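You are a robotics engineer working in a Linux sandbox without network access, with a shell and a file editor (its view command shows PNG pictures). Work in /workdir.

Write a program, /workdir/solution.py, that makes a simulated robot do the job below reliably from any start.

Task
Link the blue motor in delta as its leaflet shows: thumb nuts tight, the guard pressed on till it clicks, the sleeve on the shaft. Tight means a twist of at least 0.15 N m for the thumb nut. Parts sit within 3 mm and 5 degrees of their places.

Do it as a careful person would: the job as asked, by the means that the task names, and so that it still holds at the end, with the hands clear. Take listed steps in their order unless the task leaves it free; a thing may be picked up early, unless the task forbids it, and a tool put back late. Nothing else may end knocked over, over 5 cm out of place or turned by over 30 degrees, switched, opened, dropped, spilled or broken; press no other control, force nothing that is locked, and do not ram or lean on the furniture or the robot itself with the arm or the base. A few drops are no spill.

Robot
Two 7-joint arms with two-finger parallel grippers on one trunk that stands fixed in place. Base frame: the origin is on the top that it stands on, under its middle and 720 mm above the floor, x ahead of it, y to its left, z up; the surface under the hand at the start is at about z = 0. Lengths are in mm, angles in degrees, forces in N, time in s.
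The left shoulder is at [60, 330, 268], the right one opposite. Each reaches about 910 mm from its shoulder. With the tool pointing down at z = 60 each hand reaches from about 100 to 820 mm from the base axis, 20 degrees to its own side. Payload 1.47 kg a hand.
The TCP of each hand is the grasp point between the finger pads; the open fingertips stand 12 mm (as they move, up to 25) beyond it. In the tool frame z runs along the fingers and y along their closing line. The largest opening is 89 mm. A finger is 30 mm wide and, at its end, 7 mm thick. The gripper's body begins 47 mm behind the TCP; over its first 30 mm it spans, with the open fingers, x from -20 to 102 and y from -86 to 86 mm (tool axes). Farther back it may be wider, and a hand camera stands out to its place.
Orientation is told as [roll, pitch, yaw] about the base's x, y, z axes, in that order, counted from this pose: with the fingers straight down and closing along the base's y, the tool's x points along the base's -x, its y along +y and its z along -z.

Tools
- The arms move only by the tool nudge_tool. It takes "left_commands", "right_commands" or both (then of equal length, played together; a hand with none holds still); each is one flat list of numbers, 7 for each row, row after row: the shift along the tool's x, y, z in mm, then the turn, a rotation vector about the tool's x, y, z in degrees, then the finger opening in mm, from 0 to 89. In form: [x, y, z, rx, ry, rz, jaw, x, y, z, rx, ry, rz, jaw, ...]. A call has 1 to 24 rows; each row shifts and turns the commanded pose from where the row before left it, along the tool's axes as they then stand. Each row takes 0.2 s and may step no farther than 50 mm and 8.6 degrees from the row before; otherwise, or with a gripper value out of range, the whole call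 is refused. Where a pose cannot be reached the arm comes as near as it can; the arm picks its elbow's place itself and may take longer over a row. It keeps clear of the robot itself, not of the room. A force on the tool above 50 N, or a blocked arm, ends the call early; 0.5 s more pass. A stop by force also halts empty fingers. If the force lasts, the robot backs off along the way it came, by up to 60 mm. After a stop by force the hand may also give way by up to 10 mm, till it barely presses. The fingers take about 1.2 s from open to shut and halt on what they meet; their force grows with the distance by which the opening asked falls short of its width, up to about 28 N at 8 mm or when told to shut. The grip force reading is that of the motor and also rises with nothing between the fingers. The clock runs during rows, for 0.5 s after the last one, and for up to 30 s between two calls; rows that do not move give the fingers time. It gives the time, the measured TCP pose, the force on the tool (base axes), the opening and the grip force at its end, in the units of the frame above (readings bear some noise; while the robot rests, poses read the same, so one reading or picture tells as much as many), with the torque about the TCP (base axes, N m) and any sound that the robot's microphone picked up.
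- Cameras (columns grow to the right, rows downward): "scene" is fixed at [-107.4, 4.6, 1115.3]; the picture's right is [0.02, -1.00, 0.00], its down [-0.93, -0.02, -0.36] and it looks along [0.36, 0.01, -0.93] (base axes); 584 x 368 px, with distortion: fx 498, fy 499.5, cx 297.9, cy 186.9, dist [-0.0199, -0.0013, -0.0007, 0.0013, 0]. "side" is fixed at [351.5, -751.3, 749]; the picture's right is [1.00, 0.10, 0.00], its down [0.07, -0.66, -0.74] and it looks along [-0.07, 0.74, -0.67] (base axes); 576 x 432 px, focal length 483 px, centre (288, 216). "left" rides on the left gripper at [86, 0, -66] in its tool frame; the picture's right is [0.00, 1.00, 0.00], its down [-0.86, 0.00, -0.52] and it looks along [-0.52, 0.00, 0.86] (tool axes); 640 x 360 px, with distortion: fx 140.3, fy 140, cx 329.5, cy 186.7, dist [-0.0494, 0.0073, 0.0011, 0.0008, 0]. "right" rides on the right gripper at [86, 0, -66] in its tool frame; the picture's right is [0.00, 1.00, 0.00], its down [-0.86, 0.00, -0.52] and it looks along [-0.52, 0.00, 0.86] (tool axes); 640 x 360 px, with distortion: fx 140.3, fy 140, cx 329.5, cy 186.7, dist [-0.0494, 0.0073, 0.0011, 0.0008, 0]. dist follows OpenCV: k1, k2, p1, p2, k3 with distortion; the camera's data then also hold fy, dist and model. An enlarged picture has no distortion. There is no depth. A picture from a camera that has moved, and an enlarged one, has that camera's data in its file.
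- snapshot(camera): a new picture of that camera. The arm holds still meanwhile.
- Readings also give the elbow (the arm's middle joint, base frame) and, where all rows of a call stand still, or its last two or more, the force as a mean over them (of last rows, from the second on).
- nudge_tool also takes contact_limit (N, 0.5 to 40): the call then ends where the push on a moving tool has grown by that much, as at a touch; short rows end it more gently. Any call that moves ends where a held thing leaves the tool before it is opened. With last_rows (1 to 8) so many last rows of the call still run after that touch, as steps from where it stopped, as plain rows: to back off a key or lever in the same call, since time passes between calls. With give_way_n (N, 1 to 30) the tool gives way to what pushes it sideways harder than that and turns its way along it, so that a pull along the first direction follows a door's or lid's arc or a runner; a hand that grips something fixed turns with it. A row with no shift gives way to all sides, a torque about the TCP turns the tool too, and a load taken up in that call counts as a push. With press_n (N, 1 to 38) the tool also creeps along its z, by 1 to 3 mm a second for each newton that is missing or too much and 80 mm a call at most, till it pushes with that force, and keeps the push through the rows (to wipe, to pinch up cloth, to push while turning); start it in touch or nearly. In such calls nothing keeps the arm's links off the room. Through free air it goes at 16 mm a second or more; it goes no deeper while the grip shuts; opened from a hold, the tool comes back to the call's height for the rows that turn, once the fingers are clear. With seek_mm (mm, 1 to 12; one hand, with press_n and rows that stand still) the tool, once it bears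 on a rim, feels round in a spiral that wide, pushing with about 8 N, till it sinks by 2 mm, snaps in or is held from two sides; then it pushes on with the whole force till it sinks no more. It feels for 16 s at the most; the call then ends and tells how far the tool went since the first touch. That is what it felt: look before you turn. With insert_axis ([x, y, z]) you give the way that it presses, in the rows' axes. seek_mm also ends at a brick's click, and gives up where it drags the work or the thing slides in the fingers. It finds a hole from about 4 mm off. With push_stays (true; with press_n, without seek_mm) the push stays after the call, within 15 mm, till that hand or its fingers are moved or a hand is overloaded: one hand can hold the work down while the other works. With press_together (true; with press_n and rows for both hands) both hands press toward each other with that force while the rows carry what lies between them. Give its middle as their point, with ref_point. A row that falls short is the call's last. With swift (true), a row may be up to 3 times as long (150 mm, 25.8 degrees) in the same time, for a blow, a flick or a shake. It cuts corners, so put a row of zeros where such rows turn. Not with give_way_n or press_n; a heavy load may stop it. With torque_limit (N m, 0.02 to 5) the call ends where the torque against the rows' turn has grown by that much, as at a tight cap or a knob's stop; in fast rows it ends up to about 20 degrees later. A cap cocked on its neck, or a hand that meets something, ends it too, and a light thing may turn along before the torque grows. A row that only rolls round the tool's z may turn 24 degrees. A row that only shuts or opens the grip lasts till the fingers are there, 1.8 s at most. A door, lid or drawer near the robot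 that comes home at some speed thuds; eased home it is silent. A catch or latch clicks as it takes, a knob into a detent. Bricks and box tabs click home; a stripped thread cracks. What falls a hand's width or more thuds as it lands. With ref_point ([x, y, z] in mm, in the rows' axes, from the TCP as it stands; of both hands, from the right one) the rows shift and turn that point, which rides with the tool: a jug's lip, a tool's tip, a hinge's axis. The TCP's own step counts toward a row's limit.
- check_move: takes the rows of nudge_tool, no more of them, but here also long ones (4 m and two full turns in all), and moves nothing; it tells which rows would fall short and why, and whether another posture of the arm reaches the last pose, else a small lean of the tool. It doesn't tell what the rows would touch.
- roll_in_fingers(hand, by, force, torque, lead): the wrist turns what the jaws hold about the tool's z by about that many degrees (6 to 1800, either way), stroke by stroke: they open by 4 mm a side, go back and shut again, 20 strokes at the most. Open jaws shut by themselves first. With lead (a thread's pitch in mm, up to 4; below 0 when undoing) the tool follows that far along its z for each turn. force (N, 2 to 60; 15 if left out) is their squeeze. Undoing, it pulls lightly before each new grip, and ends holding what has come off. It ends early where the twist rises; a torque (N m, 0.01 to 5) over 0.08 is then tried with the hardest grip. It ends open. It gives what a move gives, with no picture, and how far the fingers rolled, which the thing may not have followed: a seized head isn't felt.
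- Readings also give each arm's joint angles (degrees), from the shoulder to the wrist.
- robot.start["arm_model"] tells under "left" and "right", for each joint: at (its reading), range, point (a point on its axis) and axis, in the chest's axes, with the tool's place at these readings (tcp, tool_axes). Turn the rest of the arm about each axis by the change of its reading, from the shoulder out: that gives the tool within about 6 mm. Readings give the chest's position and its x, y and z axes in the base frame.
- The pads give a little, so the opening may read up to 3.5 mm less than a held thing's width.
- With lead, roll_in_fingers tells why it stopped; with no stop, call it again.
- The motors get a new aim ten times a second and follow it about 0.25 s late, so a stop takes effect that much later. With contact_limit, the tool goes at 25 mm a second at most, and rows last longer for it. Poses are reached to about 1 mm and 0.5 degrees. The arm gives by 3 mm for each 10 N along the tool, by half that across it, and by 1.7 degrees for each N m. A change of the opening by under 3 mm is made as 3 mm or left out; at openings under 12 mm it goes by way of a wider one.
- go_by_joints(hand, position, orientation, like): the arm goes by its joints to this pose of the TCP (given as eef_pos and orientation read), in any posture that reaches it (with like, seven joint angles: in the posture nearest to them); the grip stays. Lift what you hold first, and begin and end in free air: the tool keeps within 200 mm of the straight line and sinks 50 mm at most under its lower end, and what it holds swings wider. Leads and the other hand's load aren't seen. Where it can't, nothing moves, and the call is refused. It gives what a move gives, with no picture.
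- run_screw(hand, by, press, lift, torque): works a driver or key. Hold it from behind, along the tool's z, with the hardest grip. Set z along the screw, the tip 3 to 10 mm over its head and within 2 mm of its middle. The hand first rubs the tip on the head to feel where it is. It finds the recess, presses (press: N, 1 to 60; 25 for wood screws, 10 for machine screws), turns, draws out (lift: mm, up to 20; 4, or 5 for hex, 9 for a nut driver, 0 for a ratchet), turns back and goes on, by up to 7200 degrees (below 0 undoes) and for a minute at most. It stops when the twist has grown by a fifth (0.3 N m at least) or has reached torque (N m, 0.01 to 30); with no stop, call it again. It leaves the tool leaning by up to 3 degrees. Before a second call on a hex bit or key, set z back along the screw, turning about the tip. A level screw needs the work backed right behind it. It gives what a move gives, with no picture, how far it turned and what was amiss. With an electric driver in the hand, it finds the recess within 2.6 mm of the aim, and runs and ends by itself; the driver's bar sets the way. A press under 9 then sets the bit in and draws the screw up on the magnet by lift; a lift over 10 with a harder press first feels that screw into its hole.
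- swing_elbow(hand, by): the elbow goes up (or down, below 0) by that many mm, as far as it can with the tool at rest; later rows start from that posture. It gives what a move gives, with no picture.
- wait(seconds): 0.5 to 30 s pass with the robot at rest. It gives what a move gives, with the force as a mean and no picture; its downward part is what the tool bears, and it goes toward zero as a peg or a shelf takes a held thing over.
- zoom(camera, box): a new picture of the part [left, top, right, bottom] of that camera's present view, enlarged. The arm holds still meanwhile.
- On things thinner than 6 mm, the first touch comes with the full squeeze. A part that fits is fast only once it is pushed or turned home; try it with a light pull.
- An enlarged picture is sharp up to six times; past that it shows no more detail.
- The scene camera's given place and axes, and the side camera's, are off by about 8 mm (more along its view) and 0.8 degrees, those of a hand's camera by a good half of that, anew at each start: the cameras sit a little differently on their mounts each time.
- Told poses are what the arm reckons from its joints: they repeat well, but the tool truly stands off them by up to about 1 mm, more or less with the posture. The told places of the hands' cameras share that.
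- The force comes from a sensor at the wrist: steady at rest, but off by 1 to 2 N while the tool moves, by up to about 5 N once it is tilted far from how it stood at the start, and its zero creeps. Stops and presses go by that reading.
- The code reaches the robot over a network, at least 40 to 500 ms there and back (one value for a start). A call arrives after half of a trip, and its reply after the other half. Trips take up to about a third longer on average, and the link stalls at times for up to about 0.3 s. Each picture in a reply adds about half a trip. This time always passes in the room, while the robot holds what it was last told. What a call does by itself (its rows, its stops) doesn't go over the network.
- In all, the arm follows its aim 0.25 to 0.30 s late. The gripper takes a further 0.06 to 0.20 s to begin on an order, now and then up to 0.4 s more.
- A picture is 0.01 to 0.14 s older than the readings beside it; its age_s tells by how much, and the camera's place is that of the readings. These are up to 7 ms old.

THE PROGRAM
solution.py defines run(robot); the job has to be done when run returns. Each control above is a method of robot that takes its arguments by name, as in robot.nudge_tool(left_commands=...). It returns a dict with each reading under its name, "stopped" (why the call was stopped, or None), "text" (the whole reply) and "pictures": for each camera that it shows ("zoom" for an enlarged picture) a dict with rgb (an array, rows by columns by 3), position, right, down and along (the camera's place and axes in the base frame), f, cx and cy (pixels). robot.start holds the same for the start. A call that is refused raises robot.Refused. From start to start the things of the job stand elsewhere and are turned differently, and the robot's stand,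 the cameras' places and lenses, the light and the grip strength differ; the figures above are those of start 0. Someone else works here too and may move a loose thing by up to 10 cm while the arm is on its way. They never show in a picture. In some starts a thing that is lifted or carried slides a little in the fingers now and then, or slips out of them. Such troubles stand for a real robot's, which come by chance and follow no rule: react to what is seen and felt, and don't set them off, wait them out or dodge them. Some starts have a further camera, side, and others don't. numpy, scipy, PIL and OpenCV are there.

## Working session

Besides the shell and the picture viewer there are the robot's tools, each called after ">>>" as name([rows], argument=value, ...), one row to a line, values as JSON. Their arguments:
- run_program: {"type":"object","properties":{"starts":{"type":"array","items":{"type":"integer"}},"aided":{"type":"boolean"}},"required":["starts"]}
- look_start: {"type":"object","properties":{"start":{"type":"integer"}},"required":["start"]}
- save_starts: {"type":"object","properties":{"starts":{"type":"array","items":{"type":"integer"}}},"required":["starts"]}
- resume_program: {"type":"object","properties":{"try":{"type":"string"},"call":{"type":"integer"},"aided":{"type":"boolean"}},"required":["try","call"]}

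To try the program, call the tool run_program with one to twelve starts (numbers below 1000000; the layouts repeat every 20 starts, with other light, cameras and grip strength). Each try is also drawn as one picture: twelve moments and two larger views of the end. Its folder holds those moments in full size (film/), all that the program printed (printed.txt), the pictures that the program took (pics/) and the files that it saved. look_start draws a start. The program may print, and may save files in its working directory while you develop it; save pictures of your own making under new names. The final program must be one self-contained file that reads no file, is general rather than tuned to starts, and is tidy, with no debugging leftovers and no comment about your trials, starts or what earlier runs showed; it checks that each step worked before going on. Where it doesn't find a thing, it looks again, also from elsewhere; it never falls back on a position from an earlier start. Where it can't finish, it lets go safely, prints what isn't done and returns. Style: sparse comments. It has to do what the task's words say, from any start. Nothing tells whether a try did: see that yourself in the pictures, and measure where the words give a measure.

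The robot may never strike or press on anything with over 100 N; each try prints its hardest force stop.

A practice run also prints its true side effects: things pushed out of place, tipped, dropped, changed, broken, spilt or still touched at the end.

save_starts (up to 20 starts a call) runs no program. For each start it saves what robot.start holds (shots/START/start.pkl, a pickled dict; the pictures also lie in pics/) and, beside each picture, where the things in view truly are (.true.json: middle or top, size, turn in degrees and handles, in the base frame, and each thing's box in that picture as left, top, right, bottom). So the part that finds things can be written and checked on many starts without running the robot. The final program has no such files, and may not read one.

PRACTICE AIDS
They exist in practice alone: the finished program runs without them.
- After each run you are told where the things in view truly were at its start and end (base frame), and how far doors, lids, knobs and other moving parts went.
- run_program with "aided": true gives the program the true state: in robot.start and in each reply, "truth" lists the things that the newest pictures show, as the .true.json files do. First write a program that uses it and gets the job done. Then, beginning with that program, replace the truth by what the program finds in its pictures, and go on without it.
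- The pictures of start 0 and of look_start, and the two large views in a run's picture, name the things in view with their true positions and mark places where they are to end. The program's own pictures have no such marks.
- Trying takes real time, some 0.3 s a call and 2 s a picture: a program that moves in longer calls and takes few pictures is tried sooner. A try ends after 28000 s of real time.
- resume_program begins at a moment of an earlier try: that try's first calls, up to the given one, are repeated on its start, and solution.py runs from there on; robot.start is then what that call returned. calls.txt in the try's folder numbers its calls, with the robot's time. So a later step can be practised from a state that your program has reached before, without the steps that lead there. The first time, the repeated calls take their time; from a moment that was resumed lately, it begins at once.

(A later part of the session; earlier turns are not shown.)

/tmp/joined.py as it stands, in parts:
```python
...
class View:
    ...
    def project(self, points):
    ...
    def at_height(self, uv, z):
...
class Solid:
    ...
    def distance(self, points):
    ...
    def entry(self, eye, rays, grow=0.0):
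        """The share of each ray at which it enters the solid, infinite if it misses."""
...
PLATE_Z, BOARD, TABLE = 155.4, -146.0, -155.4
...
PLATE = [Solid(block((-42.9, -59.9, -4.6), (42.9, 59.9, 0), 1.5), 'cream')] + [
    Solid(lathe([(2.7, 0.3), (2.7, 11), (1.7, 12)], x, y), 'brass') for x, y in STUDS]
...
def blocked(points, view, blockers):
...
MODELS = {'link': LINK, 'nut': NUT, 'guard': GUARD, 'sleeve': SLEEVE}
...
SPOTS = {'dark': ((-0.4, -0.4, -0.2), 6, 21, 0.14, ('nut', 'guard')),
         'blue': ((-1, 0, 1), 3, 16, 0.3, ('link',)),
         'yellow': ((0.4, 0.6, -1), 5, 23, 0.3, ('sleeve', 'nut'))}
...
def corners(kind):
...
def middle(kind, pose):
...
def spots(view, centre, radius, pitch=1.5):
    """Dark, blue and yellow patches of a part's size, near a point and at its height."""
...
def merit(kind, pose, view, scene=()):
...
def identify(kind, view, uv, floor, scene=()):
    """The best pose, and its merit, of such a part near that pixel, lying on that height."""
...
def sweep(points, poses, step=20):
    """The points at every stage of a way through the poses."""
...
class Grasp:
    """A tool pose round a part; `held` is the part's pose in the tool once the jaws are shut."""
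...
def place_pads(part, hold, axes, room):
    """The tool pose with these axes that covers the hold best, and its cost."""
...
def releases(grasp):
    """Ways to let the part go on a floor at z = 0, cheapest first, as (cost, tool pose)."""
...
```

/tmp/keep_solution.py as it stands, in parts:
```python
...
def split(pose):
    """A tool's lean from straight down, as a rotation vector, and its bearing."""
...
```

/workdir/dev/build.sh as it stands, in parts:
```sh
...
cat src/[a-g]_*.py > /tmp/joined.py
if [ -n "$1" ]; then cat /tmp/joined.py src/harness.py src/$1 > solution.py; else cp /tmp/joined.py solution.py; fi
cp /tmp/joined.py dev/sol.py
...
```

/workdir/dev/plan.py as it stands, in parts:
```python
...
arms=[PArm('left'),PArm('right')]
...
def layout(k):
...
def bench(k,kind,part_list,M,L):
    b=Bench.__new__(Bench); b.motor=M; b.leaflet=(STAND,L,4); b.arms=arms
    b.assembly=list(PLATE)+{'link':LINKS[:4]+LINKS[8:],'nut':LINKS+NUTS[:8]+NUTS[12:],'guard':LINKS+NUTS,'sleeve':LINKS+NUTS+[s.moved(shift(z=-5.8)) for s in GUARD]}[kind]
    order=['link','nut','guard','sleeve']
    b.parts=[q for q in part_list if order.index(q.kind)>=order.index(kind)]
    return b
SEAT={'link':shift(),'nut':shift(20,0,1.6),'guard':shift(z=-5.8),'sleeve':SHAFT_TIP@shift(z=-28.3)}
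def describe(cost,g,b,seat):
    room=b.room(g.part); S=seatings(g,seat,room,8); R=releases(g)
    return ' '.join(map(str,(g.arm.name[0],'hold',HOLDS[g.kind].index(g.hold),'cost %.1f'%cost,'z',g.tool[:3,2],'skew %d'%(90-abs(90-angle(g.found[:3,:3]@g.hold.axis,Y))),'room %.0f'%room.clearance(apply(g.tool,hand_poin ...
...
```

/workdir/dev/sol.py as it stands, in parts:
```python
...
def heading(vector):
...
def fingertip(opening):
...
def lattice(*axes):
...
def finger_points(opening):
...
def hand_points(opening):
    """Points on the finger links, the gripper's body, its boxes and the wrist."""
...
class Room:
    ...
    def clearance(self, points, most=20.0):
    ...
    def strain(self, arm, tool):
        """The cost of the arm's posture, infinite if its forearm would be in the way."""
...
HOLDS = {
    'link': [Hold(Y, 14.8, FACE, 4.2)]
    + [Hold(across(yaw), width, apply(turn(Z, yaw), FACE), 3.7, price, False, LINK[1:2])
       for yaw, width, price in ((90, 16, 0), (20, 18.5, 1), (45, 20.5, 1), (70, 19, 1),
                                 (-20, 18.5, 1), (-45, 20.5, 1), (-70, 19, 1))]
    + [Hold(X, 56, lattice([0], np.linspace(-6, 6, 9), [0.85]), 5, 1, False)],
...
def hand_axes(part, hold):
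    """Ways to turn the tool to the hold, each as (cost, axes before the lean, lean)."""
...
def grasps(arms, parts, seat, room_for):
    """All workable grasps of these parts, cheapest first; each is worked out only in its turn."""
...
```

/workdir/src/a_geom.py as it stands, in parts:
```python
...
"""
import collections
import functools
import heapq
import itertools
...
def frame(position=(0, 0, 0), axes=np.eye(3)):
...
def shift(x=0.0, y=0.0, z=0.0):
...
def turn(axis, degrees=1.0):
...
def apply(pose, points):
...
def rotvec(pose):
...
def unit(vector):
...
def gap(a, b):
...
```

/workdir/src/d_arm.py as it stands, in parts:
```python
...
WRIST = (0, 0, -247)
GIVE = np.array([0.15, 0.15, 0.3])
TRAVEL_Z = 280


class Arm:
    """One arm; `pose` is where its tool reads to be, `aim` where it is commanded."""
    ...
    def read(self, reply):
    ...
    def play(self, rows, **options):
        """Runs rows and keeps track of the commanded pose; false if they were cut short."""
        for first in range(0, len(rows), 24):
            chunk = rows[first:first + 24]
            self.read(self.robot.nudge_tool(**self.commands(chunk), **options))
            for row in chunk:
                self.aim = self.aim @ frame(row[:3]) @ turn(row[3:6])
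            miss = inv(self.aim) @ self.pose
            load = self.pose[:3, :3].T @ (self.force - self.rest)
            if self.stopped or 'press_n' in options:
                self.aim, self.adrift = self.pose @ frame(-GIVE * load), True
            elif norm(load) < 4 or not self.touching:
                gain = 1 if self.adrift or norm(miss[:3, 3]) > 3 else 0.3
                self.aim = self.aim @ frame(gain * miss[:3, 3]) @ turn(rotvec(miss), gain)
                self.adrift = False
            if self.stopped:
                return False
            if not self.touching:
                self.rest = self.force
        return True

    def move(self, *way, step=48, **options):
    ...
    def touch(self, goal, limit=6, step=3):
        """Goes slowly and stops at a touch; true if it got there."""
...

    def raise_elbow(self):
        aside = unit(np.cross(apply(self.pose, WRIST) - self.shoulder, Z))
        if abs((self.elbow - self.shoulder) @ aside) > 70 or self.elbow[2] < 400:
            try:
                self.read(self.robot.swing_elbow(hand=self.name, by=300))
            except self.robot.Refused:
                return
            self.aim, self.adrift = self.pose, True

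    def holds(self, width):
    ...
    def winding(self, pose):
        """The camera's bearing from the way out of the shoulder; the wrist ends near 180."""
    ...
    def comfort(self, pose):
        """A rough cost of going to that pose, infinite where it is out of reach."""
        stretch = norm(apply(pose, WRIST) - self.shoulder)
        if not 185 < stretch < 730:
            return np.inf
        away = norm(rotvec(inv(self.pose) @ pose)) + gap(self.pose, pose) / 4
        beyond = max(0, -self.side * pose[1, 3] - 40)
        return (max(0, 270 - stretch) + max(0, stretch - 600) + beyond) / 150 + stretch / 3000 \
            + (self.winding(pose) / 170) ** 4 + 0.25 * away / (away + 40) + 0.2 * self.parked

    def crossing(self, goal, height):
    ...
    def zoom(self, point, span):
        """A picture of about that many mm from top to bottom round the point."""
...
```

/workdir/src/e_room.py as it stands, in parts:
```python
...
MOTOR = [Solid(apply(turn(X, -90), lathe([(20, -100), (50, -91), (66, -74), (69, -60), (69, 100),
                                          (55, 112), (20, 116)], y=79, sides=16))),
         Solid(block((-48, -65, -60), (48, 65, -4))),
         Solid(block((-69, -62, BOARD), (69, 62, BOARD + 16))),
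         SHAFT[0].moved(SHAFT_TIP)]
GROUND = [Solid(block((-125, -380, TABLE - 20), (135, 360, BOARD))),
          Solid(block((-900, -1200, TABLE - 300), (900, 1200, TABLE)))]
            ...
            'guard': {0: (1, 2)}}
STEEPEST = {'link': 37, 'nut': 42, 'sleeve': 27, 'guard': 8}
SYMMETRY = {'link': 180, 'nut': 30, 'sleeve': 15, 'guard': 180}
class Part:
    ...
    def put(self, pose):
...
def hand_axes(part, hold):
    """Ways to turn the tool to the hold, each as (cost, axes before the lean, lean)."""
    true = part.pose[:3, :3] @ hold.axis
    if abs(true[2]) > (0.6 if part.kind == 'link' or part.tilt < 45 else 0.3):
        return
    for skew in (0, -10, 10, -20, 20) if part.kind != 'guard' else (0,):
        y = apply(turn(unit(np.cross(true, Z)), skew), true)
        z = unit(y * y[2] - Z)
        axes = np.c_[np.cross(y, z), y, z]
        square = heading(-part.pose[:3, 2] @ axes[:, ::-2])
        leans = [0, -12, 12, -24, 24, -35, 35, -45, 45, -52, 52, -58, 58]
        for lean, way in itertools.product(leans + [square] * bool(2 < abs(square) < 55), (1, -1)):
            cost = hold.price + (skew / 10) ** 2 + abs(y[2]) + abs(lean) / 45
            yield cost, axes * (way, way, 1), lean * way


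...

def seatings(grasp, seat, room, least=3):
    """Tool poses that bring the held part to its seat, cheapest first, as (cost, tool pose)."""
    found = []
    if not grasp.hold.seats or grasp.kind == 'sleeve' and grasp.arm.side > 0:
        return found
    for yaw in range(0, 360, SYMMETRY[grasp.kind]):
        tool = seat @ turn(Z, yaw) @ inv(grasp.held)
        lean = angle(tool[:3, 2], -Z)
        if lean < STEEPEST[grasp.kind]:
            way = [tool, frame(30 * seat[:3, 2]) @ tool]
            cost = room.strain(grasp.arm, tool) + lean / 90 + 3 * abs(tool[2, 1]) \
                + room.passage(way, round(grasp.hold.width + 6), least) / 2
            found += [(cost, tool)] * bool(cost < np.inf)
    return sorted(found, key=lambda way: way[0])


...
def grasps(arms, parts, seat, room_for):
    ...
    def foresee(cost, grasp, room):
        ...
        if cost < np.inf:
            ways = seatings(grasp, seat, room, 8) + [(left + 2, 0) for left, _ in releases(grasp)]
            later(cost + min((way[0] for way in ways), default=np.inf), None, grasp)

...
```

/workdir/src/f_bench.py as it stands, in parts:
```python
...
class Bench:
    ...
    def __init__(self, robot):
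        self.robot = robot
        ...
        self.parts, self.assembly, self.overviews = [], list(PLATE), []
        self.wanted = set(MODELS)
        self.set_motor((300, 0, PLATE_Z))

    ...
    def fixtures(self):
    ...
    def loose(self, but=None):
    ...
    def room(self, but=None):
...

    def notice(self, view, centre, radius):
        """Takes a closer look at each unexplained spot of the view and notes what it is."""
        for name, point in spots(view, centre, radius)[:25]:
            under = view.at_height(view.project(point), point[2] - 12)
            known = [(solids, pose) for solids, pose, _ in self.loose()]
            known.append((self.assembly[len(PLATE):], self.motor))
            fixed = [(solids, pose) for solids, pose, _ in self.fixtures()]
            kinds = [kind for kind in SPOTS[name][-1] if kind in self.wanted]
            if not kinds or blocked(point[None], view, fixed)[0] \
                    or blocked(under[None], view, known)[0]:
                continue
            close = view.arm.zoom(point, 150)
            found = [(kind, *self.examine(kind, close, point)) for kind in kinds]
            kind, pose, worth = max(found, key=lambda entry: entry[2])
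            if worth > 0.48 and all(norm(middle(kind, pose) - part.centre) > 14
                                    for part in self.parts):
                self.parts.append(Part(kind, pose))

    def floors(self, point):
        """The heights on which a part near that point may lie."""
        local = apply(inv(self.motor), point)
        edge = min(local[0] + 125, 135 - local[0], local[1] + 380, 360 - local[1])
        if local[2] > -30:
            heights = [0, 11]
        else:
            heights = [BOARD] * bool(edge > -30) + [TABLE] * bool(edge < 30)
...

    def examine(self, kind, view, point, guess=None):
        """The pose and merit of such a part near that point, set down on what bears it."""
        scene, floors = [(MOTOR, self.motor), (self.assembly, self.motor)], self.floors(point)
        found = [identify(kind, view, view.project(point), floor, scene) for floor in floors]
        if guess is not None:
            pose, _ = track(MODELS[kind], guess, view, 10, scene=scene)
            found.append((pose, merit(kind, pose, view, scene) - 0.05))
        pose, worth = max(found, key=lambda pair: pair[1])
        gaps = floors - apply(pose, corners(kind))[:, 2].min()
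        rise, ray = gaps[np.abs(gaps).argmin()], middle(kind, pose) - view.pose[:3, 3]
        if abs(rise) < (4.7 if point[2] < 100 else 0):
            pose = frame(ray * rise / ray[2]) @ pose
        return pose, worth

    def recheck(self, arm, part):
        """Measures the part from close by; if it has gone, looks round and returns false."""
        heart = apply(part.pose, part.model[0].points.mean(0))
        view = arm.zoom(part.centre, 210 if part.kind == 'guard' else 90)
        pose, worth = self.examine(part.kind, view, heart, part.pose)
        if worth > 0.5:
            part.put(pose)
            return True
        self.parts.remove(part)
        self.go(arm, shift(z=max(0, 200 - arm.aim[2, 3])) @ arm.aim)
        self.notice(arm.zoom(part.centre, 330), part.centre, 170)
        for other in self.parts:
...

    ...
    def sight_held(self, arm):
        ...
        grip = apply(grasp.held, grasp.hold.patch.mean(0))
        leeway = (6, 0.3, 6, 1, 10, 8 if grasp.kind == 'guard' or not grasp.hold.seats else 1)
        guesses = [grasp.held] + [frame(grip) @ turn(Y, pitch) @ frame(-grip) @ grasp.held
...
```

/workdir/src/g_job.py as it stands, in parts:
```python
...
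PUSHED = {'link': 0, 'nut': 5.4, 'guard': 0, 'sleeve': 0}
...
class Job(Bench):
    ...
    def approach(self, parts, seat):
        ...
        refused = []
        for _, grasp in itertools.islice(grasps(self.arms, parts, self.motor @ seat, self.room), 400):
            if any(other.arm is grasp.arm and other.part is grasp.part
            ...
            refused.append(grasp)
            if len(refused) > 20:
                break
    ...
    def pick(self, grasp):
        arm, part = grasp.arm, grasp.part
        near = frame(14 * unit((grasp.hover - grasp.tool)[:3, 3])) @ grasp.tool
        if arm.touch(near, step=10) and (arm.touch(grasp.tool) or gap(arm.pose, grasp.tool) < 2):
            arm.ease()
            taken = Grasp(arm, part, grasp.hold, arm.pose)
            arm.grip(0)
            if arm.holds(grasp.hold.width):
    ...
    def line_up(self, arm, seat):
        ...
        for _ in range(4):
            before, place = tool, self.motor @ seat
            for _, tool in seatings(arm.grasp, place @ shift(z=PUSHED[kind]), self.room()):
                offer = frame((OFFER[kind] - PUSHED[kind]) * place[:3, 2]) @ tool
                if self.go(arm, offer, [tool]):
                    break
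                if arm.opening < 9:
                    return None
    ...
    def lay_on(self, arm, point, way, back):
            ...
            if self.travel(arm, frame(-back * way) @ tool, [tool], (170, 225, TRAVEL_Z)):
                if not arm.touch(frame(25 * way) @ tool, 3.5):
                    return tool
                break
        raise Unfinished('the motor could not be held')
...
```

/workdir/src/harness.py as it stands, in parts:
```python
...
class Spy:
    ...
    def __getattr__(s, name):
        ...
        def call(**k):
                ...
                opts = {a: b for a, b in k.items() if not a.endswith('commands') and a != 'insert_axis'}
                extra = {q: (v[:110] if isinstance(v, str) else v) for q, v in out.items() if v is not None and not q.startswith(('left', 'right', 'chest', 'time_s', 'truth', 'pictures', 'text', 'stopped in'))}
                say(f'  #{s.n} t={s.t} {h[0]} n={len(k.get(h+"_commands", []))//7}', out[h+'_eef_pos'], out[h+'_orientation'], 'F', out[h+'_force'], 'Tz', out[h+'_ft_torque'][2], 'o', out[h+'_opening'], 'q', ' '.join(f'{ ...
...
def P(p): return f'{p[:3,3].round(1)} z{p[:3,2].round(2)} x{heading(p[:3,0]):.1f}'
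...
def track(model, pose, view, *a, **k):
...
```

```bash
cd /workdir; cp -r src src_bak_$(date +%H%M); python3 - <<'EOF'
def edit(p, pairs):
    s=open(p).read()
    for a,b in pairs:
        assert s.count(a)==1,(p,a,s.count(a))
        s=s.replace(a,b)
    open(p,'w').write(s)

edit('src/d_arm.py',[
("""TRAVEL_Z = 280
""","""TRAVEL_Z = 280
# Nearer to the shoulder than this, the wrist gets there only with the elbow swung aside.
CRAMPED = 215
"""),
("""            if self.stopped or 'press_n' in options:
                self.aim, self.adrift = self.pose @ frame(-GIVE * load), True
            elif norm(load) < 4 or not self.touching:
                gain = 1 if self.adrift or norm(miss[:3, 3]) > 3 else 0.3
                self.aim = self.aim @ frame(gain * miss[:3, 3]) @ turn(rotvec(miss), gain)
                self.adrift = False
            if self.stopped:
                return False
""","""            short = 0
            if self.stopped or 'press_n' in options:
                self.aim, self.adrift = self.pose @ frame(-GIVE * load), True
            elif norm(load) < 4 or not self.touching:
                short = norm(miss[:3, 3]) - 6 * self.adrift
                gain = 1 if self.adrift or short > 3 else 0.3
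                self.aim = self.aim @ frame(gain * miss[:3, 3]) @ turn(rotvec(miss), gain)
                self.adrift = False
            if self.stopped or short > 6:
                return False
"""),
("""    def raise_elbow(self):
        aside = unit(np.cross(apply(self.pose, WRIST) - self.shoulder, Z))
        if abs((self.elbow - self.shoulder) @ aside) > 70 or self.elbow[2] < 400:
            try:
                self.read(self.robot.swing_elbow(hand=self.name, by=300))
            except self.robot.Refused:
                return
            self.aim, self.adrift = self.pose, True
""","""    def swing_elbow(self, by):
        with contextlib.suppress(self.robot.Refused):
            self.read(self.robot.swing_elbow(hand=self.name, by=float(by)))
            self.aim, self.adrift = self.pose, True

    def raise_elbow(self):
        aside = unit(np.cross(apply(self.pose, WRIST) - self.shoulder, Z))
        if abs((self.elbow - self.shoulder) @ aside) > 70 or self.elbow[2] < 400:
            self.swing_elbow(300)

    def stretch(self, pose):
        return norm(apply(pose, WRIST) - self.shoulder)
"""),
("""        stretch = norm(apply(pose, WRIST) - self.shoulder)
        if not 185 < stretch < 730:
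            return np.inf
        away = norm(rotvec(inv(self.pose) @ pose)) + gap(self.pose, pose) / 4
        beyond = max(0, -self.side * pose[1, 3] - 40)
        return (max(0, 270 - stretch) + max(0, stretch - 600) + beyond) / 150 + stretch / 3000 \\
            + (self.winding(pose) / 170) ** 4 + 0.25 * away / (away + 40) + 0.2 * self.parked
""","""        stretch = self.stretch(pose)
        if not 176 < stretch < 730:
            return np.inf
        away = norm(rotvec(inv(self.pose) @ pose)) + gap(self.pose, pose) / 4
        beyond = max(0, -self.side * pose[1, 3] - 40)
        other = norm((apply(pose, WRIST) - self.shoulder * (1, -1, 1))[:2])
        return (max(0, 270 - stretch) + max(0, stretch - 600) + beyond) / 150 + stretch / 3000 \\
            + (max(0, CRAMPED + 5 - stretch) + max(0, 280 - other)) / 20 \\
            + (self.winding(pose) / 170) ** 4 + 0.25 * away / (away + 40) + 0.2 * self.parked
"""),
])
edit('src/a_geom.py',[("import collections\n","import collections\nimport contextlib\n")])

edit('src/e_room.py',[
("STEEPEST = {'link': 37, 'nut': 42, 'sleeve': 27, 'guard': 8}","STEEPEST = {'link': 42, 'nut': 47, 'sleeve': 32, 'guard': 12}"),
("for skew in (0, -10, 10, -20, 20) if","for skew in (0, -5, 5, -10, 10, -15, 15, -20, 20) if"),
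("leans = [0, -12, 12, -24, 24, -35, 35, -45, 45, -52, 52, -58, 58]","leans = [0, -6, 6, -12, 12, -18, 18, -24, 24, -35, 35, -45, 45, -52, 52, -58, 58]"),
("cost = hold.price + (skew / 10) ** 2 + abs(y[2]) + abs(lean) / 45","cost = hold.price + abs(skew) / 20 + (skew / 12) ** 2 + abs(y[2]) + abs(lean) / 45"),
("def seatings(grasp, seat, room, least=3):","def seatings(grasp, seat, room, reserve=0):"),
("        if lean < STEEPEST[grasp.kind]:","        if lean < STEEPEST[grasp.kind] - reserve:"),
("round(grasp.hold.width + 6), least) / 2","round(grasp.hold.width + 6), 3 + reserve) / 2"),
("seatings(grasp, seat, room, 8)","seatings(grasp, seat, room, 5)"),
])

s=open('src/f_bench.py').read()
a=s.index("    def notice("); b=s.index("    def floors(")
s=s[:a]+'''    def notice(self, view, centre, radius):
        """Takes a closer look at each unexplained spot of the view and notes what it is."""
        fixed, looks = [(solids, pose) for solids, pose, _ in self.fixtures()], 0
        for name, point in spots(view, centre, radius):
            under = view.at_height(view.project(point), point[2] - 12)
            known = [(solids, pose) for solids, pose, _ in self.loose()]
            known.append((self.assembly[len(PLATE):], self.motor))
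            kinds = [kind for kind in SPOTS[name][-1] if kind in self.wanted]
            if not kinds or looks > 20 or self.shaded(point) \\
                    or blocked(point[None], view, fixed)[0] or blocked(under[None], view, known)[0]:
                continue
            close, looks = view.arm.zoom(point, 150), looks + 1
            found = [(kind, *self.examine(kind, close, point)) for kind in kinds]
            kind, pose, worth = max(found, key=lambda entry: entry[2])
            part = Part(kind, pose)
            if worth > self.least_merit and not self.shaded(part.centre) \\
                    and all(norm(part.centre - other.centre) > 14 for other in self.parts):
                self.parts.append(part)

    def shaded(self, point):
        """Whether the point lies under the motor, where shadows look like nuts."""
        x, y, z = apply(inv(self.motor), point)
        return abs(x) < 72 and -105 < y < 122 and z < -30

'''+s[b:]
a=s.index("    def examine("); b=s.index("    def recheck(")
s=s[:a]+'''    def examine(self, kind, view, point, guess=None):
        """The pose and merit of such a part near that point."""
        scene, floors = [(MOTOR, self.motor), (self.assembly, self.motor)], self.floors(point)
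        found = [identify(kind, view, view.project(point), floor, scene) for floor in floors]
        if guess is not None:
            pose, _ = track(MODELS[kind], guess, view, 10, scene=scene)
            found.append((pose, merit(kind, pose, view, scene) - 0.05))
        if point[2] < 100:
            found = [self.set_down(kind, *pair, view, floors) for pair in found]
        return max(found, key=lambda pair: pair[1])

    def set_down(self, kind, pose, worth, view, floors):
        """Slides a pose along the line of sight onto a floor; one that can't be loses merit."""
        gaps = floors - apply(pose, corners(kind))[:, 2].min()
        rise, ray = gaps[np.abs(gaps).argmin()], middle(kind, pose) - view.pose[:3, 3]
        if abs(rise) < 4.7:
            pose = frame(ray * rise / ray[2]) @ pose
        points = apply(inv(self.motor) @ pose, corners(kind))
        if points[:, 2].min() > BOARD - 4:
            error = GROUND[0].distance(np.array([*points.mean(0)[:2], TABLE]))
        else:
            error = -GROUND[0].distance(points).min()
        return pose, worth - np.clip((error - 3) / 40, 0, 0.1)

'''+s[b:]
open('src/f_bench.py','w').write(s)
edit('src/f_bench.py',[
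("        self.wanted = set(MODELS)\n","        self.wanted, self.least_merit = set(MODELS), 0.6\n"),
("        if worth > 0.5:\n            part.put(pose)","        if worth > self.least_merit:\n            part.put(pose)"),
("leeway = (6, 0.3, 6, 1, 10, 8 if","leeway = (1.5, 0.3, 2, 1, 6, 8 if"),
])

edit('src/g_job.py',[
("            if len(refused) > 20:","            if len(refused) > 40:"),
("self.room), 400):","self.room), 900):"),
("""        near = frame(14 * unit((grasp.hover - grasp.tool)[:3, 3])) @ grasp.tool
""","""        near = frame(14 * unit((grasp.hover - grasp.tool)[:3, 3])) @ grasp.tool
        if arm.stretch(grasp.tool) < CRAMPED:
            arm.swing_elbow(-90)
            arm.move(grasp.hover)
"""),
("""            before, place = tool, self.motor @ seat
            for _, tool in seatings(arm.grasp, place @ shift(z=PUSHED[kind]), self.room()):
""","""            before, place = tool, self.motor @ seat
            ways = seatings(arm.grasp, place @ shift(z=PUSHED[kind]), self.room())
            if before is not None:
                ways.sort(key=lambda way: norm(rotvec(inv(before) @ way[1])) // 8)
            for _, tool in ways:
"""),
("""                if not arm.touch(frame(25 * way) @ tool, 3.5):
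""","""                arm.touch(frame(25 * way) @ tool, 3.5)
                if arm.stopped:
"""),
])
edit('src/harness.py',[
("not q.startswith(('left', 'right', 'chest', 'time_s', 'truth', 'pictures', 'text', 'stopped in'))","not q.startswith(('left_', 'right_', 'chest', 'time_s', 'truth', 'pictures', 'text', 'stopped in', 'head pan'))"),
])
EOF
sed -i 's/seatings(g,seat,room,8)/seatings(g,seat,room,5)/; s/b.leaflet=(STAND,L,4)/b.leaflet=(STAND,L,3)/' dev/plan.py
dev/build.sh t_quick.py; cd dev; time python3 plan.py
```

```text
0 link [236 -18] 0 l hold 1 cost 4.4 z [ 0.  0. -1.] skew 0 room 13 str 389 seat [] rel [1.0, 1.4] 1.9s
2 nut [ 581 -289] 90 r hold 0 cost 6.5 z [ 0.06  0.08 -0.99] skew 0 room 15 str 505 seat [] rel [3.5] 1.0s
3 link [237 131] 0 l hold 0 cost 3.1 z [-0.03 -0.31 -0.95] skew 0 room 12 str 220 seat [0.5] rel [1.0, 2.0] 1.2s
3 link [246  40] 0 l hold 1 cost 4.6 z [ 0.2   0.06 -0.98] skew 0 room 18 str 334 seat [] rel [1.0, 1.4] 1.1s
4 link [123  89] 28 r hold 0 cost 5.3 z [ 0.08  0.41 -0.91] skew 5 room 4 str 315 seat [0.4] rel [1.0, 1.8] 2.1s
4 link [196 285] 0 l hold 0 cost 4.5 z [-0.31  0.   -0.95] skew 0 room 7 str 216 seat [0.5] rel [1.0, 1.9] 1.4s
4 sleeve [ 196 -263] 90 r hold 12 cost 5.7 z [-0.31  0.01 -0.95] skew 0 room 20 str 220 seat [] rel [1.0] 1.0s
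5 sleeve [ 196 -313] 90 r hold 12 cost 5.8 z [-0.41  0.01 -0.91] skew 0 room 20 str 237 seat [] rel [1.0] 0.6s
6 link [133  69] 0 l hold 1 cost 4.5 z [ 0.  0. -1.] skew 0 room 13 str 269 seat [] rel [1.0, 1.4] 1.6s
6 link [203 326] 16 l hold 0 cost 4.7 z [-0.28  0.21 -0.94] skew 9 room 20 str 221 seat [0.7] rel [1.1, 2.0] 1.6s
6 sleeve [ 196 -313] 90 r hold 12 cost 5.8 z [-0.41  0.01 -0.91] skew 0 room 20 str 237 seat [] rel [1.0] 0.6s
7 link [170 223] 90 l hold 1 cost 12.4 z [-0.21  0.09 -0.97] skew 4 room 6 str 200 seat [] rel [4.0] 0.6s
7 link [170 223] 90 l hold 8 cost 12.4 z [-0.21  0.09 -0.97] skew 5 room 9 str 197 seat [] rel [4.0] 0.9s
8 sleeve [ 196 -263] 90 r hold 12 cost 5.7 z [-0.31  0.01 -0.95] skew 0 room 20 str 220 seat [] rel [1.0] 1.2s
8 nut [ 288 -399] 90 r hold 0 cost 3.9 z [-0.78  0.12 -0.62] skew 0 room 13 str 455 seat [0.8] rel [1.3, 3.6] 1.6s
8 nut [ 288 -399] 90 r hold 0 cost 6.0 z [-0.1   0.02 -0.99] skew 0 room 20 str 260 seat [] rel [3.5] 2.3s
8 nut [ 241 -395] 90 r hold 0 cost 3.6 z [-0.79  0.03 -0.62] skew 0 room 13 str 407 seat [0.8] rel [1.3, 3.6] 1.8s
8 nut [ 241 -395] 90 r hold 0 cost 6.3 z [-0.21  0.01 -0.98] skew 0 room 20 str 240 seat [] rel [3.5] 2.2s
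9 link [218 287] 0 l hold 0 cost 4.3 z [ 0.01  0.41 -0.91] skew 0 room 14 str 210 seat [0.6] rel [1.0, 1.9] 1.8s
9 link [129  23] 0 r hold 4 cost 5.5 z [ 0.  0. -1.] skew 0 room 11 str 358 seat [] rel [1.0, 1.6] 1.4s
9 sleeve [ 196 -313] 90 r hold 12 cost 5.8 z [-0.41  0.01 -0.91] skew 0 room 20 str 237 seat [] rel [1.0] 0.6s
9 nut [419  54] 90 l hold 12 cost 8.7 z [ 0.31 -0.03 -0.95] skew 0 room 9 str 382 seat [] rel [3.5] 0.5s
9 nut [419  54] 90 l hold 12 cost 8.7 z [ 0.31 -0.03 -0.95] skew 0 room 9 str 382 seat [] rel [3.5] 0.5s
10 link [142 111] 0 l hold 1 cost 5.0 z [ 0.1  -0.03 -0.99] skew 0 room 16 str 217 seat [] rel [1.0, 1.4] 1.5s
10 link [196 285] 0 l hold 0 cost 4.5 z [-0.31  0.   -0.95] skew 0 room 7 str 216 seat [0.5] rel [1.0, 1.9] 1.6s
10 sleeve [ 196 -263] 90 r hold 12 cost 5.7 z [-0.31  0.01 -0.95] skew 0 room 20 str 220 seat [] rel [1.0] 1.1s
10 nut [ 408 -390] 90 r hold 0 cost 5.8 z [ 0. -0. -1.] skew 0 room 20 str 356 seat [] rel [3.5] 2.2s
11 link [256 120] 0 l hold 0 cost 3.2 z [ 0.09 -0.19 -0.98] skew 0 room 17 str 238 seat [0.5] rel [1.0, 1.9] 0.8s
11 sleeve [ 246 -313] 90 r hold 0 cost 3.5 z [-0.08  0.11 -0.99] skew 4 room 20 str 209 seat [0.7] rel [1.0] 0.9s
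12 link [236 -26] 0 l hold 1 cost 4.4 z [ 0.1   0.03 -0.99] skew 0 room 15 str 393 seat [] rel [1.0, 1.4] 2.4s
13 link [140 215] 0 r hold 1 cost 13.8 z [ 0.1   0.09 -0.99] skew 5 room 10 str 523 seat [] rel [1.0, 1.4] 1.3s
13 link [196 335] 0 l hold 0 cost 4.7 z [-0.31  0.   -0.95] skew 0 room 7 str 211 seat [0.5] rel [1.0, 1.9] 1.3s
13 link [184 407] 0 l hold 0 cost 3.7 z [ 0.14 -0.56 -0.82] skew 0 room 20 str 239 seat [0.7] rel [1.1, 2.0] 1.2s
13 sleeve [ 196 -163] 90 r hold 0 cost 3.8 z [-0.   -0.1  -0.99] skew 0 room 20 str 233 seat [] rel [1.0] 1.5s
13 nut [100 -69] 90 r hold 12 cost 6.9 z [-0.21 -0.02 -0.98] skew 0 room 16 str 283 seat [] rel [3.5] 2.0s
13 nut [100 -69] 90 r hold 11 cost 6.7 z [-0.17 -0.02 -0.98] skew 4 room 16 str 274 seat [] rel [3.5] 1.9s
14 link [361 -43] 0 r hold 1 cost 5.9 z [ 0.15 -0.38 -0.91] skew 0 room 16 str 463 seat [] rel [1.0, 1.4] 1.3s
14 nut [511.0, -152.0, 10.0] 90 NONE 0.4
14 nut [511.0, -152.0, 10.0] 90 NONE 0.5
15 link [206 128] 90 l hold 1 cost 7.4 z [-0.27 -0.17 -0.95] skew 4 room 19 str 267 seat [] rel [2.1, 4.0] 1.9s
15 link [206 128] 90 l hold 1 cost 6.1 z [ 0.1   0.03 -0.99] skew 0 room 20 str 240 seat [] rel [2.0, 4.0] 1.5s
15 nut [ 518 -206] 90 r hold 12 cost 7.2 z [ 0.  0. -1.] skew 0 room 17 str 467 seat [] rel [3.5] 0.8s
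15 nut [ 518 -206] 90 r hold 12 cost 7.2 z [-0. -0. -1.] skew 0 room 17 str 467 seat [] rel [3.5] 0.8s
15 nut [182 -56] 180 r hold 10 cost 9.8 z [-0.42  0.73 -0.53] skew 0 room 13 str 269 seat [] rel [4.5, 7.1] 6.2s
16 link [144  81] 0 l hold 1 cost 5.6 z [ 0.1   0.03 -0.99] skew 0 room 7 str 263 seat [] rel [1.0, 1.4] 1.3s
16 link [200 193] 0 l hold 0 cost 3.2 z [-0.05  0.09 -0.99] skew 0 room 10 str 219 seat [0.4] rel [1.0, 2.0] 1.7s
16 sleeve [ 196 -263] 90 r hold 0 cost 5.7 z [-0.02 -0.41 -0.91] skew 0 room 20 str 214 seat [] rel [1.0] 1.2s
16 nut [ 419 -358] 90 r hold 0 cost 5.9 z [ 0. -0. -1.] skew 0 room 20 str 360 seat [] rel [3.5] 2.3s
17 link [113 -12] 16 l hold 1 cost 6.0 z [-0.16 -0.37 -0.91] skew 0 room 12 str 258 seat [] rel [1.1, 1.4] 1.4s
17 sleeve [ 196 -363] 90 r hold 12 cost 5.8 z [-0.41  0.02 -0.91] skew 0 room 20 str 240 seat [] rel [1.0] 0.9s
18 nut [ 416 -418] 180 r hold 0 cost 9.7 z [ 0.   -0.85 -0.53] skew 0 room 15 str 395 seat [] rel [4.5, 7.1] 5.1s
19 sleeve [ 246 -313] 90 r hold 0 cost 3.5 z [-0.08  0.11 -0.99] skew 4 room 20 str 209 seat [0.7] rel [1.0] 0.9s
real	4m53.867s
user	4m35.680s
sys	0m0.410s
```

```bash
cd /workdir/dev; cat > plan2.py <<'EOF'
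exec(open('/workdir/dev/plan.py').read().split("if __name__")[0])
import sol
k=int(sys.argv[1]); cx=int(sys.argv[2])
M,L,items=layout(k); parts=[Part(kind,P[0]) for kind,P,t in items]
print(P(M) if 0 else M[:3,3],L[:3,3],heading(L[:3,0]))
for (kind,Ps,t),part in zip(items,parts):
    if int(t['centre'][0])!=cx: continue
    print(t); b=bench(k,kind,parts,M,L); seat=M@SEAT[kind]; room=b.room(part)
    for g in itertools.islice(grasps(arms,[part],seat,b.room),12): print(describe(*g,b,seat))
    rows=[]
    for hi,hold in enumerate(HOLDS[kind]):
        for cost,axes,lean in hand_axes(part,hold):
            A=axes@turn(Y,lean)[:3,:3]
            tip,centre=fingertip(hold.width),apply(part.pose,hold.patch.mean(0))
            offsets = lattice((0, -4, 4, -8, 8, -12, 12), [0], tip - hold.depth + np.arange(-1.5, 4, 1.5))
            origins=(centre-offsets@A.T)[:,None]
            pads=origins+np.r_[finger_points(hold.opening),finger_points(hold.width+2)]@A.T
            sp=room.clearance(pads,10).min(1); hd=room.clearance(origins+hand_points(hold.opening)@A.T).min(1)
            patch=(apply(part.pose,hold.patch)-origins)@A
            cover=np.clip(np.minimum(14.5-np.abs(patch[...,0]),tip-patch[...,2])/2.5,0,1).mean(1)
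            sc=np.minimum(sp-.9,hd-4)-100*(cover<.45); j=sc.argmax()
            rows.append((sc[j],hi,lean,A[:,2].round(2),A[:,1].round(2),sp[j].round(1),hd[j].round(1),cover[j].round(2),[round(float(room.strain(a,frame(origins[j,0],A))),1) for a in arms]))
    rows.sort(key=lambda r:-r[0])
    for r in rows[:12]: print(*r)
EOF
python3 plan2.py 14 511; python3 plan2.py 13 140
```

```text
[ 353.  -190.   155.4] [ 527.56 -228.37    0.  ] 2.0
{'name': 'thumb nut', 'centre': [511.0, -152.0, 10.0], 'size': [21.0, 21.0, 23.0], 'yaw': -73.0, 'tilt': 90, 'foot_top_z': [-4.0, 25.0], 'box': [289, 186, 296, 193]}
-0.7884679574841066 12 6 [-0.1  -0.03 -0.99] [-0.29  0.96 -0.  ] 0.1 4.2 0.58 [1.9, 1.5]
-1.5995184049829163 12 18 [ 0.3   0.09 -0.95] [ 0.29 -0.96  0.  ] -0.7 2.4 0.74 [1.4, 0.3]
-1.6319586296656325 12 6 [-0.13  0.05 -0.99] [-0.29  0.95  0.09] 1.1 2.4 0.58 [2.0, 1.5]
-1.692384499952618 12 6 [-0.07 -0.11 -0.99] [-0.29  0.95 -0.09] -0.8 4.0 0.62 [1.7, 1.5]
-1.9034199493209711 12 18 [ 0.27  0.17 -0.95] [ 0.29 -0.95 -0.09] -1.0 5.0 0.61 [1.5, 0.3]
-2.0264607435050266 12 6 [-0.15  0.13 -0.98] [-0.29  0.94  0.17] -0.2 2.0 0.54 [2.2, 1.5]
-2.1913159865401446 12 12 [ 0.25 -0.1  -0.96] [ 0.29 -0.94  0.17] -1.3 2.2 0.61 [1.2, 0.3]
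-2.255242130431918 12 18 [ 0.32  0.01 -0.95] [ 0.29 -0.95  0.09] -1.4 3.5 0.61 [1.2, 0.3]
-2.6640353094142326 12 18 [ 0.25  0.25 -0.94] [ 0.29 -0.94 -0.17] -1.8 4.4 0.61 [1.7, inf]
-2.8869078042577825 12 6 [-0.05 -0.2  -0.98] [-0.29  0.94 -0.17] -2.0 1.3 0.62 [1.6, 1.5]
-3.1124454595931184 12 12 [ 0.27 -0.18 -0.94] [ 0.28 -0.92  0.26] -1.2 0.9 0.62 [1.1, 0.3]
-3.6031552817304373 12 6 [-0.02 -0.28 -0.96] [-0.28  0.92 -0.26] -2.5 0.4 0.62 [1.4, 1.5]
[253.  110.  155.4] [416.51 139.68   0.  ] -1.0
{'name': 'blue strap link', 'centre': [140.0, 215.0, 15.0], 'size': [15.0, 56.0, 11.0], 'yaw': 4.0, 'tilt': 0, 'foot_top_z': [9.0, 20.0], 'box': [204, 25, 233, 40]}
r hold 1 cost 13.8 z [ 0.1   0.09 -0.99] skew 5 room 10 str 523 seat [] rel [1.0, 1.4]
r hold 1 cost 14.2 z [-0.01  0.09 -1.  ] skew 5 room 6 str 527 seat [] rel [1.0, 1.4]
r hold 6 cost 14.3 z [ 0.27  0.31 -0.91] skew 0 room 5 str 467 seat [] rel [1.0, 1.5]
r hold 1 cost 14.5 z [ 0.  0. -1.] skew 0 room 4 str 550 seat [] rel [1.0, 1.4]
r hold 6 cost 14.8 z [ 0.27  0.31 -0.91] skew 0 room 5 str 467 seat [] rel [1.0, 1.5]
r hold 1 cost 14.9 z [ 0.1   0.01 -0.99] skew 0 room 5 str 546 seat [] rel [1.0, 1.4]
r hold 4 cost 14.9 z [ 0.02  0.08 -1.  ] skew 5 room 8 str 528 seat [] rel [1.0, 1.4]
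r hold 1 cost 15.5 z [ 0.2   0.1  -0.97] skew 4 room 6 str 519 seat [] rel [1.0, 1.4]
r hold 4 cost 16.2 z [ 0.12  0.05 -0.99] skew 5 room 6 str 532 seat [] rel [1.0, 1.4]
r hold 2 cost 16.4 z [ 0.12  0.17 -0.98] skew 9 room 9 str 509 seat [] rel [1.0, 1.6]
r hold 1 cost 16.5 z [ 0.21  0.01 -0.98] skew 0 room 6 str 543 seat [] rel [1.0, 1.4]
r hold 2 cost 17.1 z [ 0.04  0.13 -0.99] skew 4 room 5 str 525 seat [] rel [1.0, 1.8]
3.1394095138515277 1 -6 [ 0.1   0.01 -0.99] [-0.07  1.    0.  ] 4.0 7.9 0.53 [inf, 9.2]
1.915256809244989 1 0 [-0.01  0.09 -1.  ] [-0.07  0.99  0.09] 2.8 6.3 0.63 [inf, 7.7]
1.7845231951235037 4 0 [ 0.02  0.08 -1.  ] [0.27 0.96 0.09] 2.7 6.1 0.63 [inf, 7.8]
1.6766656852533544 1 -12 [ 0.21  0.01 -0.98] [-0.07  1.    0.  ] 2.9 5.7 0.45 [inf, 9.5]
1.4659379566433963 6 -45 [ 0.46  0.53 -0.71] [-0.75  0.66  0.  ] 2.4 10.4 0.48 [0.4, inf]
1.4659379566433963 6 45 [ 0.46  0.53 -0.71] [ 0.75 -0.66  0.  ] 2.4 10.4 0.48 [0.5, inf]
1.4066092740478013 1 -6 [ 0.1   0.09 -0.99] [-0.07  0.99  0.09] 2.3 9.0 0.53 [inf, 8.0]
1.3132470041718904 4 -6 [ 0.12  0.05 -0.99] [0.27 0.96 0.09] 2.2 6.1 0.63 [inf, 8.8]
1.179983320808978 6 -35 [ 0.38  0.43 -0.82] [-0.75  0.66  0.  ] 2.1 12.0 0.52 [0.6, 4.7]
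1.179983320808978 6 35 [ 0.38  0.43 -0.82] [ 0.75 -0.66  0.  ] 2.1 12.0 0.52 [0.7, 4.1]
0.927546526362326 1 -12 [ 0.2   0.1  -0.97] [-0.07  0.99  0.09] 1.8 8.2 0.52 [inf, 8.4]
0.7561853353472827 6 -24 [ 0.27  0.31 -0.91] [-0.75  0.66  0.  ] 2.7 4.8 0.53 [inf, 6.5]
```

```bash
cd /workdir/dev; cat > plan3.py <<'EOF'
exec(open('/workdir/dev/plan.py').read().split("if __name__")[0])
k=int(sys.argv[1]); cx=int(sys.argv[2]); arm=arms['lr'.index(sys.argv[3])]
M,L,items=layout(k); parts=[Part(kind,P[0]) for kind,P,t in items]
for (kind,Ps,t),part in zip(items,parts):
    if int(t['centre'][0])!=cx: continue
    b=bench(k,kind,parts,M,L); seat=M@SEAT[kind]; room=b.room(part); rows=[]
    for hi,hold in enumerate(HOLDS[kind]):
        for cost,axes,lean in hand_axes(part,hold):
            tool,extra=place_pads(part,hold,axes@turn(Y,lean)[:3,:3],room)
            if extra==np.inf: continue
            st=room.strain(arm,tool); g=Grasp(arm,part,hold,tool); way=[g.tool,g.hover,shift(z=100)@g.hover]
            print(hi,lean,tool[:3,2],'c %.1f pads %.1f strain %.1f stretch %d'%(cost,extra,st,arm.stretch(tool)),'hand',room.clearance(sweep(hand_points(hold.opening),way)).min(1).round(),'fing %.1f'%room.clearance(sweep(finger_points(hold.opening),way,8),3).min(),len(releases(g)))
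EOF
python3 plan3.py 13 140 l
```

```text
1 0 [ 0.  0. -1.] c 0.0 pads 2.1 strain inf stretch 139 hand [ 4.  6.  7.  8. 10. 11. 13. 15. 16. 18.] fing 3.0 4
1 -6 [ 0.1   0.01 -0.99] c 0.1 pads 2.0 strain inf stretch 130 hand [ 5.  6.  7.  7.  8. 10. 11. 13. 14. 15. 17.] fing 2.1 3
1 -12 [ 0.21  0.01 -0.98] c 0.3 pads 3.2 strain inf stretch 124 hand [ 6.  6.  6.  6.  7.  8.  9. 11. 12. 14. 15.] fing 2.9 3
1 0 [-0.01  0.09 -1.  ] c 0.5 pads 2.5 strain inf stretch 159 hand [ 6. 11. 13. 15. 17. 18. 19. 20. 20. 20. 20.] fing 2.8 4
1 -6 [ 0.1   0.09 -0.99] c 0.6 pads 1.9 strain inf stretch 152 hand [10. 12. 13. 15. 17. 18. 19. 20. 20. 20.] fing 1.9 4
1 -12 [ 0.2   0.1  -0.97] c 0.8 pads 2.7 strain inf stretch 145 hand [ 6.  6.  7.  8.  8. 10. 11. 13. 14. 15. 17.] fing 1.0 4
2 -6 [ 0.04  0.13 -0.99] c 1.6 pads 3.3 strain inf stretch 154 hand [ 5.  9. 12. 15. 16. 17. 19. 20. 20. 20.] fing 1.8 3
2 0 [ 0.16  0.07 -0.98] c 2.4 pads 2.6 strain inf stretch 139 hand [ 5.  7.  9. 11. 13. 14. 15. 17. 20. 20.] fing 1.3 3
2 -6 [ 0.12  0.17 -0.98] c 2.5 pads 2.5 strain inf stretch 159 hand [ 9. 11. 14. 16. 18. 20. 20. 20. 20. 20.] fing 1.6 3
4 0 [ 0.02  0.08 -1.  ] c 1.5 pads 2.2 strain inf stretch 154 hand [ 8. 10. 12. 14. 16. 17. 19. 20. 20. 20. 20.] fing 2.7 3
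4 -6 [ 0.12  0.05 -0.99] c 1.6 pads 2.4 strain inf stretch 138 hand [ 6.  9. 11. 14. 15. 17. 18. 20. 20. 20.] fing 2.0 3
4 -12 [ 0.22  0.02 -0.97] c 1.8 pads 2.9 strain inf stretch 125 hand [ 4.  6.  7.  8.  9. 10. 12. 13. 15. 17. 19.] fing 1.5 3
6 -24 [ 0.27  0.31 -0.91] c 1.5 pads 3.2 strain inf stretch 192 hand [ 5. 11. 15. 19. 20. 20. 20. 20. 20. 20.] fing 2.7 3
6 24 [ 0.27  0.31 -0.91] c 1.5 pads 3.2 strain inf stretch 192 hand [ 5. 11. 15. 19. 20. 20. 20. 20. 20. 20.] fing 2.7 3
6 -45 [ 0.46  0.53 -0.71] c 2.0 pads 2.6 strain 0.4 stretch 259 hand [10.  6.  2. -2. -6. -5. -2.  2.  5.  9. 12.] fing 2.4 2
6 45 [ 0.46  0.53 -0.71] c 2.0 pads 2.6 strain 0.5 stretch 259 hand [10.  6.  2. -2. -6. -5. -2.  2.  5.  9. 12.] fing 2.4 3
```

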